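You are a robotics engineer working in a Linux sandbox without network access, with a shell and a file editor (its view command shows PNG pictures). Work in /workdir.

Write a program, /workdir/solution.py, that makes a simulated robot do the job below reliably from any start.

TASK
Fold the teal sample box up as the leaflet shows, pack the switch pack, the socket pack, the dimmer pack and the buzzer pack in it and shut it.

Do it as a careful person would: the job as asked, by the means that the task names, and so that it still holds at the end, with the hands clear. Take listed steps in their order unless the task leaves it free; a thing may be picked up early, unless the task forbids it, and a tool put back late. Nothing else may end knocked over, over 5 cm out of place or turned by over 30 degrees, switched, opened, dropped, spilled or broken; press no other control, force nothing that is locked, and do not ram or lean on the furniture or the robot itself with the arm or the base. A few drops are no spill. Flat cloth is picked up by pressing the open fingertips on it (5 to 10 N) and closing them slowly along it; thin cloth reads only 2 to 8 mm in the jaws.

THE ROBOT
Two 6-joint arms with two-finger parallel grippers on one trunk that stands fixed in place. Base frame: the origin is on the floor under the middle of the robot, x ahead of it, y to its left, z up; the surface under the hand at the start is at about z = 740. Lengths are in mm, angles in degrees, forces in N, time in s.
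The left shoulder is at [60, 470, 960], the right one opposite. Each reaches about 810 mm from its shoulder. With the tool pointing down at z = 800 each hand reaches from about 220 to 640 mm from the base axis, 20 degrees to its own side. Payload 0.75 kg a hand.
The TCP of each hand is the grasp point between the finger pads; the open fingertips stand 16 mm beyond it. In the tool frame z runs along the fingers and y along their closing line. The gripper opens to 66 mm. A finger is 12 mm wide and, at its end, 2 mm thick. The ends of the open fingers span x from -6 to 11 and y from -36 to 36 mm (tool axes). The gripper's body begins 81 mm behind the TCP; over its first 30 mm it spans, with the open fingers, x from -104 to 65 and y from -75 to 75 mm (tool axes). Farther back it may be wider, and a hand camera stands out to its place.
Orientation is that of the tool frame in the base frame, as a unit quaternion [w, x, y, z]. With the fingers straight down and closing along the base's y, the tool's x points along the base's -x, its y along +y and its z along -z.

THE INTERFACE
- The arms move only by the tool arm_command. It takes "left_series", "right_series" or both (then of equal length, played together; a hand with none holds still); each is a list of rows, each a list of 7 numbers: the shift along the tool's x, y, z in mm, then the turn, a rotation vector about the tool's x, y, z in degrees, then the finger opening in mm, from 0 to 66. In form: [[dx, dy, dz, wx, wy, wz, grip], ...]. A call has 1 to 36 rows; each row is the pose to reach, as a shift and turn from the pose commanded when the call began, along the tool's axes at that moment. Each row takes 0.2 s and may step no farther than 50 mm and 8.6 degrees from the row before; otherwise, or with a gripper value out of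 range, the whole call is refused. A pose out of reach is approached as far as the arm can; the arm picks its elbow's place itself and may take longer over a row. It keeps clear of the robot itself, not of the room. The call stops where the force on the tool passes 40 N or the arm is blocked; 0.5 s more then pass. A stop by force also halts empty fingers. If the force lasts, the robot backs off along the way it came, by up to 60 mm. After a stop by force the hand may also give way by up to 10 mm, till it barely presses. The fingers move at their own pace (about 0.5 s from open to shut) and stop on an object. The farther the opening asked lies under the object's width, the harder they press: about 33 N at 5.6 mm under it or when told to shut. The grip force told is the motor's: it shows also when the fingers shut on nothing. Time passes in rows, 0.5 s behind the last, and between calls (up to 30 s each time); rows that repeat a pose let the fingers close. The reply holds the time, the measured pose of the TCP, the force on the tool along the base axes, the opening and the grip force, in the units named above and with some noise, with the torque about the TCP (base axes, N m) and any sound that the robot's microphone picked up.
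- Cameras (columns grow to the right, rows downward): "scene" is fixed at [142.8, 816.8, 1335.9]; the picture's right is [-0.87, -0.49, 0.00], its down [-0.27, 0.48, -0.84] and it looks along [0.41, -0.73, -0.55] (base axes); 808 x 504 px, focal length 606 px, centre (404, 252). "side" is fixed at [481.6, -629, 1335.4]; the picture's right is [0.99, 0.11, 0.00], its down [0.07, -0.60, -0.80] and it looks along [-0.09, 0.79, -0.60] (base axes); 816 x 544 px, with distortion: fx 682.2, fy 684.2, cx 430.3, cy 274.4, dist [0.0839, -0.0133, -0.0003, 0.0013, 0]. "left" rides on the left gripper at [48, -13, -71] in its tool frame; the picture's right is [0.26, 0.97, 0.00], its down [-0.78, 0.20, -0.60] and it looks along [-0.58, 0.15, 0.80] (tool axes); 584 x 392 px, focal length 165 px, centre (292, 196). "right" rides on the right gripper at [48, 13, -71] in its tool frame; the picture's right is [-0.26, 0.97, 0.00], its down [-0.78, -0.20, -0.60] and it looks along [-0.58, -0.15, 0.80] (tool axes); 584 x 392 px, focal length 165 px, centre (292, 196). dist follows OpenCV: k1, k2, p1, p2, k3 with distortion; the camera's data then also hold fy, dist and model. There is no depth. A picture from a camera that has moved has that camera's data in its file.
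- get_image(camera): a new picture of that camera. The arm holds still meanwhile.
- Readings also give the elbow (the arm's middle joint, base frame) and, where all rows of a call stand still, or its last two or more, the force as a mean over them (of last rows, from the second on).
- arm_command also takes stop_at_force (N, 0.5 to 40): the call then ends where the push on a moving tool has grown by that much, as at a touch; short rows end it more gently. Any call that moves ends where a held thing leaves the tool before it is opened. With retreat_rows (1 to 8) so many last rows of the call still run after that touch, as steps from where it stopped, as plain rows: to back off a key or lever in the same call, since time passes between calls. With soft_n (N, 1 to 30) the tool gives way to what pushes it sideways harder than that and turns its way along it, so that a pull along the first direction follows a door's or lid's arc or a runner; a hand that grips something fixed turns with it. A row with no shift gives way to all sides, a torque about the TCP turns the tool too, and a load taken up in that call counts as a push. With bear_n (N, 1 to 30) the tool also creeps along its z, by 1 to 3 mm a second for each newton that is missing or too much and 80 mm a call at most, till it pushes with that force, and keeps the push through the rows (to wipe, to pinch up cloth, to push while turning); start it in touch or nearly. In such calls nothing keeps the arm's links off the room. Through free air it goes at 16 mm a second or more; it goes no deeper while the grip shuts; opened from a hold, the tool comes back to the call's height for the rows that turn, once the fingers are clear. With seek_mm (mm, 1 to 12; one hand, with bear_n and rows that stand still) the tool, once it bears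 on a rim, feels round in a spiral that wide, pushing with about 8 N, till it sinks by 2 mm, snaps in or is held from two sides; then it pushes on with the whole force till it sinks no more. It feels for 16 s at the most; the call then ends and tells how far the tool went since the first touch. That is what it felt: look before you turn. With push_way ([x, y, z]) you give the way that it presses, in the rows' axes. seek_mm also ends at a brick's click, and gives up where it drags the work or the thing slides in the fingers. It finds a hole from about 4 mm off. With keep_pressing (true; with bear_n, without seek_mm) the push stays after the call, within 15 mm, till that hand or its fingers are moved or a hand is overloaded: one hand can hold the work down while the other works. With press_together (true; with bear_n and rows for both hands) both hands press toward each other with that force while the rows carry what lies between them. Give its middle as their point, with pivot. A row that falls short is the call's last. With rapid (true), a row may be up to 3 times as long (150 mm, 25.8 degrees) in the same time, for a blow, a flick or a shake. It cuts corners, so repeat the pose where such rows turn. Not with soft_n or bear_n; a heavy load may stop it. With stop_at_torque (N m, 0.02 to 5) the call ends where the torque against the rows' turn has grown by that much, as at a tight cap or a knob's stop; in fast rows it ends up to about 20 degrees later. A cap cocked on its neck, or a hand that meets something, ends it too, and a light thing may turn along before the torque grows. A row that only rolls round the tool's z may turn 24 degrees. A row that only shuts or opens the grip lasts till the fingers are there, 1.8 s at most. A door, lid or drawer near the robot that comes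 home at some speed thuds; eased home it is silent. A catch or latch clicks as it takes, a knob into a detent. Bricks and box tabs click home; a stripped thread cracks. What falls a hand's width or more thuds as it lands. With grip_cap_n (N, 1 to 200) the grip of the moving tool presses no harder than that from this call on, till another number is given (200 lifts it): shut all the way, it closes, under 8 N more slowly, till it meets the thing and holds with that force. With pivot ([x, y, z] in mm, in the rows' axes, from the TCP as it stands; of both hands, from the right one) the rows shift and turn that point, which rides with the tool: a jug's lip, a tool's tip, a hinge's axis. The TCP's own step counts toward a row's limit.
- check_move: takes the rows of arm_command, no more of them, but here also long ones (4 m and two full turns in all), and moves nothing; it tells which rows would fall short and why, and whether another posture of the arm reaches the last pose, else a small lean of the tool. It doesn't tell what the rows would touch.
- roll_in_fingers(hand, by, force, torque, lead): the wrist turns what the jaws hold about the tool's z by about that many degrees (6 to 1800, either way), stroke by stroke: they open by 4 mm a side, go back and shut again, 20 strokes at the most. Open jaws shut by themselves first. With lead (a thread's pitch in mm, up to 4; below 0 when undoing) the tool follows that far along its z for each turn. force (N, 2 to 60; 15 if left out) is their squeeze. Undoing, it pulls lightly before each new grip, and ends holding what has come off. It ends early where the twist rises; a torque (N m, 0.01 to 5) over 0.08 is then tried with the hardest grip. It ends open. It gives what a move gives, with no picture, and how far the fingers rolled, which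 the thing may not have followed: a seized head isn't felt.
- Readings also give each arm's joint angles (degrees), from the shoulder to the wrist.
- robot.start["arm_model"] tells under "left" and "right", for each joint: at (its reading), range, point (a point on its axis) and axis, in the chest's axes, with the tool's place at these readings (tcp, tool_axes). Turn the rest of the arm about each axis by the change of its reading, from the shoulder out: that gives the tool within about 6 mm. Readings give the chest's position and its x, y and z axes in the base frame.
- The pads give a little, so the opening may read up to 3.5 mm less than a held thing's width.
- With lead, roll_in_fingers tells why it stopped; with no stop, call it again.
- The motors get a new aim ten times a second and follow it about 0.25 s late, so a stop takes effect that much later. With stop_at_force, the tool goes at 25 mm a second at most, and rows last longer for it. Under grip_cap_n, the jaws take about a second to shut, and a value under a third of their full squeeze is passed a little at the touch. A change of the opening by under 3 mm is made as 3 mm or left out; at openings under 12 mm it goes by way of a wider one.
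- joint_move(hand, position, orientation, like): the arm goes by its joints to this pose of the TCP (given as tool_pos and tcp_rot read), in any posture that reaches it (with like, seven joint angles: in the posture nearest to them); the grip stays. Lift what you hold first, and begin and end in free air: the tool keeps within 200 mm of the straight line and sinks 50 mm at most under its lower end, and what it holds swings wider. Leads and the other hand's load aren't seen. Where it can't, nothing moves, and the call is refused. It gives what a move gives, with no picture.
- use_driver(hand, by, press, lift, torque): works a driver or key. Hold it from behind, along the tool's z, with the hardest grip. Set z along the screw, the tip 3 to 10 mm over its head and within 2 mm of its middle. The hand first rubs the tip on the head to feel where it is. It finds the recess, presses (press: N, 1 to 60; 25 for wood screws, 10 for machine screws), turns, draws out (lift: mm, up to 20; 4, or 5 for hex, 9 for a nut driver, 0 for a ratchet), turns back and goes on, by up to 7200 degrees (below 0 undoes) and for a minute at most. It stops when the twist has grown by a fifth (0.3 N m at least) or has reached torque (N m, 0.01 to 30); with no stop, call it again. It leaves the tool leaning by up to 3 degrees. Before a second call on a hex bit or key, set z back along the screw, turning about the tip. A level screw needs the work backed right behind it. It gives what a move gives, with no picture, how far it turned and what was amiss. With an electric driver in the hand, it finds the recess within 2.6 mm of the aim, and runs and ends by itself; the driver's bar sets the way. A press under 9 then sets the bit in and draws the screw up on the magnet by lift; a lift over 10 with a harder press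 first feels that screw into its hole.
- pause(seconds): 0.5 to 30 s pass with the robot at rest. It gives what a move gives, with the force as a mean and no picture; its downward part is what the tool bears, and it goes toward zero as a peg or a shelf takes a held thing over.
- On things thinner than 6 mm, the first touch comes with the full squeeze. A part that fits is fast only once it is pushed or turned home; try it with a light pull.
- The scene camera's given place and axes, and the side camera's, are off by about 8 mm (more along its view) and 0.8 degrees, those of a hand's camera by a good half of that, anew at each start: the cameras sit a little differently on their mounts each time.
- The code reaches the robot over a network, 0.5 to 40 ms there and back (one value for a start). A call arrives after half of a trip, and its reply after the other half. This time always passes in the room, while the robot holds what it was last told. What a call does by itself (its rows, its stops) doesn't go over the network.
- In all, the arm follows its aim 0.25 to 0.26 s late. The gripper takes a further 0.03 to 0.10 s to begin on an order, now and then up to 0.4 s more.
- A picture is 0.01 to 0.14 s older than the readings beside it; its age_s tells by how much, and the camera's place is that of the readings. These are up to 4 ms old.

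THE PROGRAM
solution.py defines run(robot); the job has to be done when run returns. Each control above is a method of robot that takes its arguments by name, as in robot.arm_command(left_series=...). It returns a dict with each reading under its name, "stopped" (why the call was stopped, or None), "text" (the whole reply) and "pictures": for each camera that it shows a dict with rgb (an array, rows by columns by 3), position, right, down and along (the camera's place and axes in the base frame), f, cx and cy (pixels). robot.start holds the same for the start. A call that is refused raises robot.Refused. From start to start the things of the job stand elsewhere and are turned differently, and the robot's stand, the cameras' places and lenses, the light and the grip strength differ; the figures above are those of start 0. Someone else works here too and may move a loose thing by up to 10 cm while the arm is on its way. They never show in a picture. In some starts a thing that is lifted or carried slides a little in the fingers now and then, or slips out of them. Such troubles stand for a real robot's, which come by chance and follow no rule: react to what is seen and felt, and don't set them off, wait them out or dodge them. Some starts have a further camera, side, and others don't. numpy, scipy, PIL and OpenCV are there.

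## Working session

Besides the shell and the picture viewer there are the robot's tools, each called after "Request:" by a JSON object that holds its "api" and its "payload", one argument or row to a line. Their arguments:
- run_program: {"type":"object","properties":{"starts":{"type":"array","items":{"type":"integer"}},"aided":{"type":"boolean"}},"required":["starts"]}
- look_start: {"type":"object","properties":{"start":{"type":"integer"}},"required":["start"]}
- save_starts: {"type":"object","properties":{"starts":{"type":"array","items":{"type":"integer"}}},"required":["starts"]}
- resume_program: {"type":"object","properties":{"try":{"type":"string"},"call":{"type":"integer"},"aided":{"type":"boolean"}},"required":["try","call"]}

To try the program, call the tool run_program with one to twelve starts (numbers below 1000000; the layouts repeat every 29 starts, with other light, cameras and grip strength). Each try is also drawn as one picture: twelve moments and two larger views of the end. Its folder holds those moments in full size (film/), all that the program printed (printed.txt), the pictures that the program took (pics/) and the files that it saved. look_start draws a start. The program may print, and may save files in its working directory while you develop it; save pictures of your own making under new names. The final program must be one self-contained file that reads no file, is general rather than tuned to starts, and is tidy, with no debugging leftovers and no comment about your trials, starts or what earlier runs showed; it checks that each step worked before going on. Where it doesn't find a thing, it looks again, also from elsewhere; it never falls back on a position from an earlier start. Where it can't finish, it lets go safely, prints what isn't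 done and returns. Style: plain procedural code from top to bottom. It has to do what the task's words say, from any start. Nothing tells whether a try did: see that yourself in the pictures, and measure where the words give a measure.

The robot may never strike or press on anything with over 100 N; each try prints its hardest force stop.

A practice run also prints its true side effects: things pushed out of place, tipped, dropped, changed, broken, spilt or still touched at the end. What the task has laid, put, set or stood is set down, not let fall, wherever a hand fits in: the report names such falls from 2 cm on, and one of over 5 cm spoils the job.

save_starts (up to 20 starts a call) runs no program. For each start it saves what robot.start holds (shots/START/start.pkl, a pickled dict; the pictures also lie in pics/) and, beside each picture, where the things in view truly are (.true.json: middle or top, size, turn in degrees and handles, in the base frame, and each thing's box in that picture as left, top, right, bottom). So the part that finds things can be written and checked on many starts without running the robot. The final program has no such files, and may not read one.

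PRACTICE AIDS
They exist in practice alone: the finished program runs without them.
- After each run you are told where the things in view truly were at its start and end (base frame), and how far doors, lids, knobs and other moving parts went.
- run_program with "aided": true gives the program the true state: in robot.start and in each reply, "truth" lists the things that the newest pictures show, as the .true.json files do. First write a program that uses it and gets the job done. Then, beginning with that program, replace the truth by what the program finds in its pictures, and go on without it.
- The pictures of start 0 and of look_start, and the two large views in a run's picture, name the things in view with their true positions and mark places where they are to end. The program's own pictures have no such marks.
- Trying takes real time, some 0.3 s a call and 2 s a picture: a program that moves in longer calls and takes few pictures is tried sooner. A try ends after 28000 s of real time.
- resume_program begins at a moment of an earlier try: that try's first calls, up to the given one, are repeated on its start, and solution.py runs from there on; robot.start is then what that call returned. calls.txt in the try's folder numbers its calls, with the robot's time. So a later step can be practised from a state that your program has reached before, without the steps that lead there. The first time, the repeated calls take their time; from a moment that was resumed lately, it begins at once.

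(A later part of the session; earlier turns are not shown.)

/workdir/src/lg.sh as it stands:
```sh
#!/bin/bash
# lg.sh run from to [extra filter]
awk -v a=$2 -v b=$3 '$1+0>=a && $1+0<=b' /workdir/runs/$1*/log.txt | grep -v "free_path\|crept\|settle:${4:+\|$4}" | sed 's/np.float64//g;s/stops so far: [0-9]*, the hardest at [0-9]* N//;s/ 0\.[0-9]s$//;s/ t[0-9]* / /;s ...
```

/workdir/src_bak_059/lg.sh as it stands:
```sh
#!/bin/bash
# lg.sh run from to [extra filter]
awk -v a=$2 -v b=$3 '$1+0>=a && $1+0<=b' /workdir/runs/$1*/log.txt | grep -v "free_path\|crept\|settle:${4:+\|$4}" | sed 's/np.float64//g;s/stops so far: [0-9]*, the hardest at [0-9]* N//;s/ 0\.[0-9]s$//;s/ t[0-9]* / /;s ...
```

```bash
cd /workdir; ls; wc -l src/*.py
```

```text
dev
pics
runs
shots
solution.py
src
src_bak_052
src_bak_056
src_bak_057
src_bak_059
start0
tmp
   212 src/a_base.py
   141 src/b_move.py
   243 src/c_model.py
   381 src/d_see.py
    41 src/dry.py
   402 src/e_plan.py
     4 src/ed.py
    16 src/exp_drop.py
   256 src/f_find.py
   618 src/g_skill.py
    35 src/h_main.py
    12 src/mk.py
    18 src/ov.py
    25 src/rv.py
    36 src/study.py
    87 src/z_dev.py
  2527 total
```

```bash
cd /workdir/src; cat lgp.sh; cat lgl.sh; ls ../runs 2>/dev/null | tail -20; ls .. 
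```

```text
#!/bin/bash
# lgp.sh run from to : log of the packing; only the truth of the pack in hand
awk -v a=$2 -v b=$3 '$1+0>=a && $1+0<=b' /workdir/runs/$1*/log.txt | grep -av "free_path\|crept\|settle:\|best_carry.*None${4:+\|$4}" | sed 's/np.float64//g;s/stops so far: [0-9]*, the hardest at [0-9]* N//;s/ [0-9]*\.[0-9]s$//;s/ t[0-9]* / /;s/ t0//g;s/array//;s/ pack//;s/stopped in row.*hand)://;s/  */ /g;s/ | *$//' | cut -c1-${W:-150}
#!/bin/bash
# lgl.sh run from to [filter] : log without pack truth and repeated failed tracks
W=400 bash lg.sh $1 $2 $3 "track [a-z]* None${4:+\|$4}" | sed 's/[a-z]\{3\}:[0-9]* -*[0-9]* [0-9]* y[-0-9]* *t*[0-9]* *//g;' | awk '{if($2=="track"){if($1==p)next;p=$1} print}' | cut -c1-${W:-130}
054_start16
055_start16
056_start16
056_start19
056_start6
056_start9
057_start0
057_start2
057_start4
057_start5
058_start5
059_start13
059_start17
059_start23
059_start25
059_start28
059_start3
059_start7
059_start8
061_start8
dev
pics
runs
shots
solution.py
src
src_bak_052
src_bak_056
src_bak_057
src_bak_059
start0
tmp
```

```bash
cd /workdir/src; W=170 bash lgp.sh 061_start8 725 800 | head -70
```

```text
728 take:1678 l +[-28 -148 14] -[37 -147 14] e2.7 w65.9 F9
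729 take:1683 l +[-23 -147 12] -[30 -146 12] e0.8 w52.9 F27 | dim:397 -9 755 y-179 
730 carry:1726 l +[-23 -147 25] -[30 -146 25] e1.6 w52.9 F8 | dim:397 -9 767 y-179 
731 travel:2388 l +[-53 5 87] -[13 5 87] e5.1 w65.9 F17 | dim:422 101 770 y87 t90 
731 DROP
732 carry:1740 l +[-55 8 105] -[11 8 105] e0.5 w65.9 F8
733 found dim True 418 103 1 h54+3 true 422 101 770 y87 t90 in 27 -37 0
734 travel:1398 l +[-93 236 234] -[-93 170 234] e1.4 w65.9 F13
```

```bash
cd /workdir/src; cat e_plan.py | sed -n 225,402p
```

```text
    return len(rooms), np.mean(rooms or [0])


def better_spot(steps):
    """The packs to move aside and the legs that take the box to a good place for the next steps, or None."""
    space, gaps = box_room(BOX_SPOTS)
    crowd = sum(np.clip((30 - gap) / 20, 0, 1) for gap in gaps.values())
    cost = 7 * crowd + norm((BOX_SPOTS - S["box"])[:, :2]) / 60 + np.abs(wrap(BOX_SPOTS[:, 2] - S["box"][2])) / 30
    ranked = []
    for spot, price in sorted(zip(BOX_SPOTS[space > 0], cost[space > 0]), key=lambda pair: pair[1]):
        if len(ranked) > 5 and 4 * len(steps) + 20 - price < ranked[5][0]:
            break
        count, score = roomy_steps(steps, spot)
        if count:
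            ranked = sorted(ranked + [(4 * count + 8 * (count == len(steps)) + 0.6 * score - price, spot)],
                            key=lambda pair: -pair[0])
    for _, spot in ranked[:12]:
        route = route_to(spot)
        if route:
            return route
    return None


def stroke_balls(step, hand, way, helper):
    """Where the hands go in a step."""
    parts = zip((hand, OTHER[hand]), choices(step)[:2], (way, helper))
    return np.concatenate([hand_balls(*placed_pose([x[options[0].index(chosen)] for x in options[1]], S["box"]))
                           for _, options, chosen in parts if chosen])


def card_now():
    return placed(card_points(S["angles"]), S["box"])


def on_floor(spot):
    """A spot of the base frame in the box frame."""
    return np.r_[unplaced(placed([0, 0, 0], spot), S["box"])[:2], spot[2] - S["box"][2]]


def is_inside(spot):
    return (np.abs(on_floor(spot)[:2]) < [82, 64]).all()


def finger_points(p, R, opening):
    """Points on the outer faces of the fingers' ends, for any array of poses."""
    up, edge, side = grid((0, 10, 20, 32), (-1, 0, 1), (1, -1)).T
    points = TIP + np.c_[edge * (5 + 0.3 * up), side * (2 + 0.22 * up), -up]
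    points = points + np.asarray(opening)[..., None, None] / 2 * side[:, None] * EY
    return p[..., None, :] + points @ np.swapaxes(R, -1, -2)


def room_inside(points):
    """How far sets of points of the base frame keep from the box's walls and from the packs that are packed."""
    points = unplaced(points, S["box"])
    x, y, z = np.moveaxis(points, -1, 0)
    gap = np.maximum(np.minimum(82 - np.abs(x), 62 - np.abs(y - 1.5)), z - 53)
    for spot in S["packed"].values():
        gap = np.minimum(gap, cuboid_distance(unplaced(points + TABLE * EZ, spot), (CARD + 15) * EZ, PACK / 2))
    return gap.min(-1)


def grip_height(name):
    """How much higher than one on the table a pack is gripped; in the box the fingers take only its top."""
    size, floor = stance_of(name)
    return floor + size[2] - PACK[2] + 6 * is_inside(S["packs"][name])


def grip_poses(grips, spots, height=0, spare=12):
    """The poses of all these grips on a pack at each of these spots."""
    p, R, opening = stacked(pack_pose(grip, height, spare) for grip in grips)
    p = placed_at_each(p, spots)
    return p, rot(2, spots[:, 2])[:, None] @ R, np.broadcast_to(opening, p.shape[:2])


def grip_scores(hand, grips, spots, name, height=0):
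    """For each spot of a pack and each grip: how good it is for this hand; below zero where it has no room."""
    p, R, opening = grip_poses(grips, spots, height)
    others = [other for other in S["packs"] if other != name]
    space = np.minimum(*(room(hand, p + up * EZ, R, opening, others)[0] for up in (0, 70)))
    open_ones, fingers = space >= 0, [0, 1, 2, 4, 5, 6] if len(spots) and is_inside(spots[0]) else []
    for up in (0, 70):
        balls = arm_balls(hand, p[open_ones] + up * EZ, R[open_ones], opening[open_ones])
        gaps = cKDTree(card_now()).query(balls, distance_upper_bound=55)[0] - RADII + ENOUGH
        space[open_ones] = np.minimum(space[open_ones], np.delete(gaps, fingers, -1).min(-1))
    return np.where(space >= 0, 10 + np.minimum(space, 15) - np.abs(np.array(grips)[:, 1]) / 5, -99)


def pick_scores(hand, grips, name):
    """The same for a pack where it is; in the box, the fingers have to fit in beside it."""
    spots, height = S["packs"][name][None], grip_height(name)
    scores = grip_scores(hand, grips, spots, name, height)[0]
    if is_inside(spots[0]):
        space = room_inside(finger_points(*grip_poses(grips, spots, height, 9)))[0]
        return np.where(space > 0.3, scores + 2 * np.minimum(space, 6), -99)
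    return scores


def grips_for(name):
    """The grips that may take a pack to a spot on the table; for a tipped one, those that can lay it down."""
    if not is_tipped(name):
        return TABLE_GRIPS
    return list(itertools.product((0, 180) if stance_of(name)[0] is ON_SIDE else (90, 270), (1, -1, 12, -12, 25, -25)))


def best_carry(name, goals, grips, price=0):
    """The best (hand, grip, goal) to take a pack to one of these spots, or None."""
    found = []
    for hand in HANDS if len(goals) else ():
        here = pick_scores(hand, grips, name)
        usable = [grip for grip, score in zip(grips, here) if score > 0]
        if usable:
            landing = [squared(grip, is_tipped(name)) for grip in usable]
            there = grip_scores(hand, landing, goals, name)
            start, end = (inverse(hand, *grip_poses(ways, spots)[:2])[0][..., 5]
                          for ways, spots in ((usable, S["packs"][name][None]), (landing, goals)))
            score = here[here > 0] + there - np.abs(end - start) / 40 - np.reshape(price, (-1, 1))
            i, j = np.unravel_index(np.where(there > 0, score, -np.inf).argmax(), score.shape)
            if there[i, j] > 0:
                found.append((score[i, j], hand, usable[j], goals[i]))
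    return max(found, key=lambda f: f[0])[1:] if found else None


def free_places():
    """The spots in the box, at or near the packs' places, that have room for a pack and the fingers."""
    shifts, free = grid(range(-8, 9, 2), range(-6, 11, 2), [0]), []
    for place in PACK_PLACES:
        spots = np.c_[placed(place + shifts, S["box"])[:, :2], np.full(len(shifts), S["box"][2])]
        body = placed_at_each(grid(*[np.linspace(-.5, .5, 5)] * 2, [.7]) * PACK, spots)
        fingers = finger_points(*grip_poses([(0, 0)], spots, CARD, 3))[:, 0]
        gap = np.minimum(room_inside(body), 3 * room_inside(fingers))
        best = (np.minimum(gap, 7) - 0.4 * norm(shifts) - 99 * (gap < 1.5)).argmax()
        free += [spots[best] + turn * EZ for turn in (0, 180) if gap[best] >= 1.5]
    return np.array(free)


def free_spots(name, avoided=np.zeros((0, 3))):
    """The spots on the table where a pack can be put down, clear of all things and of these points."""
    middles = PACK_SPOTS[::12] * [1, 1, 0] + (TABLE + 15) * EZ
    across, along, _ = unplaced(middles, S["edge"]).T
    free = (across > 45) & (across < 380) & (along > S["table's span"][0]) & (along < S["table's span"][1])
    free &= (gaps_between(middles, np.r_[card_now(), avoided]).min(1) > 62) & (leaflet_distance(middles) > 70)
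    for other, spot in S["packs"].items():
        free &= (other == name) | (norm(middles[:, :2] - spot[:2]) > 88)
    return PACK_SPOTS[np.repeat(free, 12)]


def path_room(hand, q, opening):
    """The least gap to all things and to the other arm at each of these postures."""
    p, R = forward(hand, q)
    opening, cargo = np.broadcast_to(opening, len(q)), S[hand]["cargo"]
    balls = np.concatenate([arm_balls(hand, p, R, opening), p[:, None] + cargo @ np.swapaxes(R, 1, 2)], 1)
    points, other = balls.reshape(-1, 3), arm_balls(OTHER[hand], *wanted(OTHER[hand]))
    gap = np.min([gaps_between(points, card_now()).min(1) - 3, (gaps_between(points, other) - RADII).min(1) + 4,
                  points[:, 2] - TABLE, *(pack_distance(points, name) for name in S["packs"])], 0)
    gap = gap.reshape(balls.shape[:2]) - np.r_[RADII, np.full(len(cargo), 3)]
    return np.minimum(gap.min(1), room(hand, p, R, opening, ())[0])


def free_path(hand, goal):
    """The poses of a way by the joints to the goal, and by how much it keeps clear; it may be tight at its ends."""
    start, found = wanted(hand), []
    rises = [(0, 0), np.maximum((goal[0][2] - start[0][2]) * np.array([1, -1]), 0), (35, 35), (75, 75), (130, 130)]
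    for rise, vias in itertools.product(rises, ([], [REST[hand]])):
        stops = [start, shifted(start, rise[0] * EZ), *vias, shifted(goal, rise[1] * EZ), goal]
        q = inverse(hand, *stacked(stops)[:2])[0].clip(JOINT_LOW, JOINT_HIGH)
        counts = np.ceil((np.abs(np.diff(q, axis=0)) / [4, 4, 4, 7, 7, 7]).max(1)).astype(int)
        q = np.concatenate([q[:1]] + [np.linspace(a, b, n + 1)[1:] for a, b, n in zip(q, q[1:], counts)])
        fine = np.concatenate([np.linspace(q[:-1], q[1:], 4)[:3].swapaxes(0, 1).reshape(-1, 6), q[-1:]])
        opening = np.where(np.arange(len(q)) < len(q) - 3, min(start[2], goal[2]), goal[2])
        space, p = path_room(hand, fine, np.repeat(opening, 3)[2:]), forward(hand, fine)[0]
        needed = np.minimum(10, np.minimum(*(space[k] - 2 + 0.1 * norm(p - p[k]) for k in (0, -1))))
        margin = min((space - needed).min(), 0)
        found.append((margin - len(q) / 50, margin, list(zip(*forward(hand, q), opening))[1:] or [goal]))
        if margin == 0 and not vias:
            break
    return max(found, key=lambda f: f[0])[:0:-1]
```

```bash
cd /workdir/src; grep -n "^def " g_skill.py f_find.py e_plan.py | cut -c1-110; tail -5 ../runs/061_start8/printed.txt; cat h_main.py
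```

```text
g_skill.py:3:def on_box(pose):
g_skill.py:7:def come_to(hand, pose):
g_skill.py:18:def pinch(hand, pose, thickest, force):
g_skill.py:26:def take(name, hand, grip):
g_skill.py:53:def holds_pack(hand, grip):
g_skill.py:57:def move_pack(hand, grip, spot, height):
g_skill.py:65:def set_down(hand, grip, spot, height):
g_skill.py:80:def carry(name, hand, grip, goal):
g_skill.py:112:def put_aside(name, avoided):
g_skill.py:125:def slide_box(struck, legs):
g_skill.py:145:def make_room(steps, needed=1):
g_skill.py:156:def plan_for(step):
g_skill.py:180:def hold_down(hand, way, pose_at, force):
g_skill.py:193:def make_way(hand, helper_pose):
g_skill.py:208:def lever(name, hand, way, start, end):
g_skill.py:246:def is_raised(name):
g_skill.py:251:def fold_panel(name):
g_skill.py:272:def fold_sides():
g_skill.py:279:def fold_ear(name):
g_skill.py:308:def ear_angle(name, hand, way):
g_skill.py:314:def lift_front(hand, way):
g_skill.py:326:def roll_over(hand, way):
g_skill.py:340:def squeeze_shut(hand, way, push):
g_skill.py:350:def press_top(hand, top):
g_skill.py:359:def seat_tabs(hand, way):
g_skill.py:386:def roll_front():
g_skill.py:420:def press_tabs_home():
g_skill.py:437:def tip_tray(step, angles):
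g_skill.py:460:def fold_back_wall():
g_skill.py:472:def fold_lid_parts():
g_skill.py:486:def next_move(name):
g_skill.py:502:def open_the_way(name):
g_skill.py:513:def pack_in(name):
g_skill.py:530:def swing_start():
g_skill.py:536:def get_behind_lid(hand, way, helper):
g_skill.py:550:def swing_lid(hand, way):
g_skill.py:561:def tuck_flap(hand, way, helper):
g_skill.py:577:def press_lid(hand, way, y, opening):
g_skill.py:584:def is_shut(hand, way):
g_skill.py:594:def shut_lid():
f_find.py:8:def travel(hand, goal, carrying=False):
f_find.py:25:def at_rest(hand):
f_find.py:29:def is_holding(hand):
f_find.py:33:def let_up():
f_find.py:41:def rest(hand):
f_find.py:48:def lookout(hand, point, style):
f_find.py:63:def find_box(views, anywhere=False):
f_find.py:71:def apart(a, b):
f_find.py:76:def sight_pack(view, name, misfit):
f_find.py:83:def note_packs(view):
f_find.py:91:def see_box(hand, unsure=(), guesses=({},), higher=25):
f_find.py:122:def look_down(place, height):
f_find.py:131:def look_for_pack(name, hand=None):
f_find.py:153:def glance_at_box(hand):
f_find.py:161:def fit_blank(view, spots):
f_find.py:174:def survey(views, spot):
f_find.py:190:def arm_errors(sightings, moved_at):
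f_find.py:207:def calibrate(first_views):
f_find.py:236:def look_round():
e_plan.py:19:def leaflet_distance(points):
e_plan.py:28:def stance_of(name):
e_plan.py:32:def is_tipped(name):
e_plan.py:36:def pack_distance(points, name):
e_plan.py:41:def room(hand, p, R, opening, packs):
e_plan.py:54:def stroke_room(hand, poses, spot, packs):
e_plan.py:60:def strokes(ways, poses_of, cost_of=lambda way: 0):
e_plan.py:65:def presses(points, azimuths, leans, *cuboids):
e_plan.py:78:def choices(step):
e_plan.py:129:def best_way(step, spot, packs, least=ENOUGH, only=None):
e_plan.py:161:def between(a, b):
e_plan.py:166:def box_room(spots):
e_plan.py:176:def wall_grip(spots):
e_plan.py:189:def route_to(goal):
e_plan.py:212:def roomy_steps(steps, spot, least=ROOMY):
e_plan.py:228:def better_spot(steps):
e_plan.py:248:def stroke_balls(step, hand, way, helper):
e_plan.py:255:def card_now():
e_plan.py:259:def on_floor(spot):
e_plan.py:264:def is_inside(spot):
e_plan.py:268:def finger_points(p, R, opening):
e_plan.py:276:def room_inside(points):
e_plan.py:286:def grip_height(name):
e_plan.py:292:def grip_poses(grips, spots, height=0, spare=12):
e_plan.py:299:def grip_scores(hand, grips, spots, name, height=0):
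e_plan.py:312:def pick_scores(hand, grips, name):
e_plan.py:322:def grips_for(name):
e_plan.py:329:def best_carry(name, goals, grips, price=0):
e_plan.py:347:def free_places():
e_plan.py:360:def free_spots(name, avoided=np.zeros((0, 3))):
e_plan.py:371:def path_room(hand, q, opening):
e_plan.py:383:def free_path(hand, goal):
Stopped: the dimmer pack cannot be brought into the box. Not done: experiment.
cpu 11 LS=89 RS=89 LB=85 RB=84 WT=88 BW=33 LID=-0 LW=92 RW=98 FL=62
# ---------------------------------------------------------------- the job

WORK = [*SIDES, *EARS, "inner wall", "roll", "tip up", *LID_PARTS, "tip down", "press", "pack", "lid"]
STEPS = [("find the things", look_round, ()), ("fold the sides up", fold_sides, ()),
         *((f"turn the {name} in", fold_ear, (name,)) for name in EARS),
         ("roll the front wall over", roll_front, ()), ("fold the back wall up", fold_back_wall, ()),
         ("fold the lid's wings and flap", fold_lid_parts, ()),
         *((f"put the {name} in", pack_in, (name,)) for name in PACK_COLOURS), ("shut the lid", shut_lid, ())]


def hands_clear():
    """Open each hand where it is, lift it and take it out of the way."""
    S["holding"] = None
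    for hand in HANDS:
        p, R, opening = measured(hand)
        if tip_of((p, R, opening))[2] < TABLE + 100:
            go(hand, [(p + height * EZ, R, min(opening + 12, 66)) for height in (1, 1, 1, 80)])
    for hand in HANDS:
        rest(hand)


def run(robot):
    S["robot"] = robot
    todo = list(STEPS)
    try:
        while todo:
            _, action, arguments = todo[0]
            action(*arguments)
            todo.pop(0)
    except (GiveUp, robot.Refused) as reason:
        print(f"Stopped: {reason}. Not done: " + "; ".join(step[0] for step in todo) + ".")
    try:
        hands_clear()
    except (GiveUp, robot.Refused) as reason:
        print(f"The hands stay above the table: {reason}.")
```

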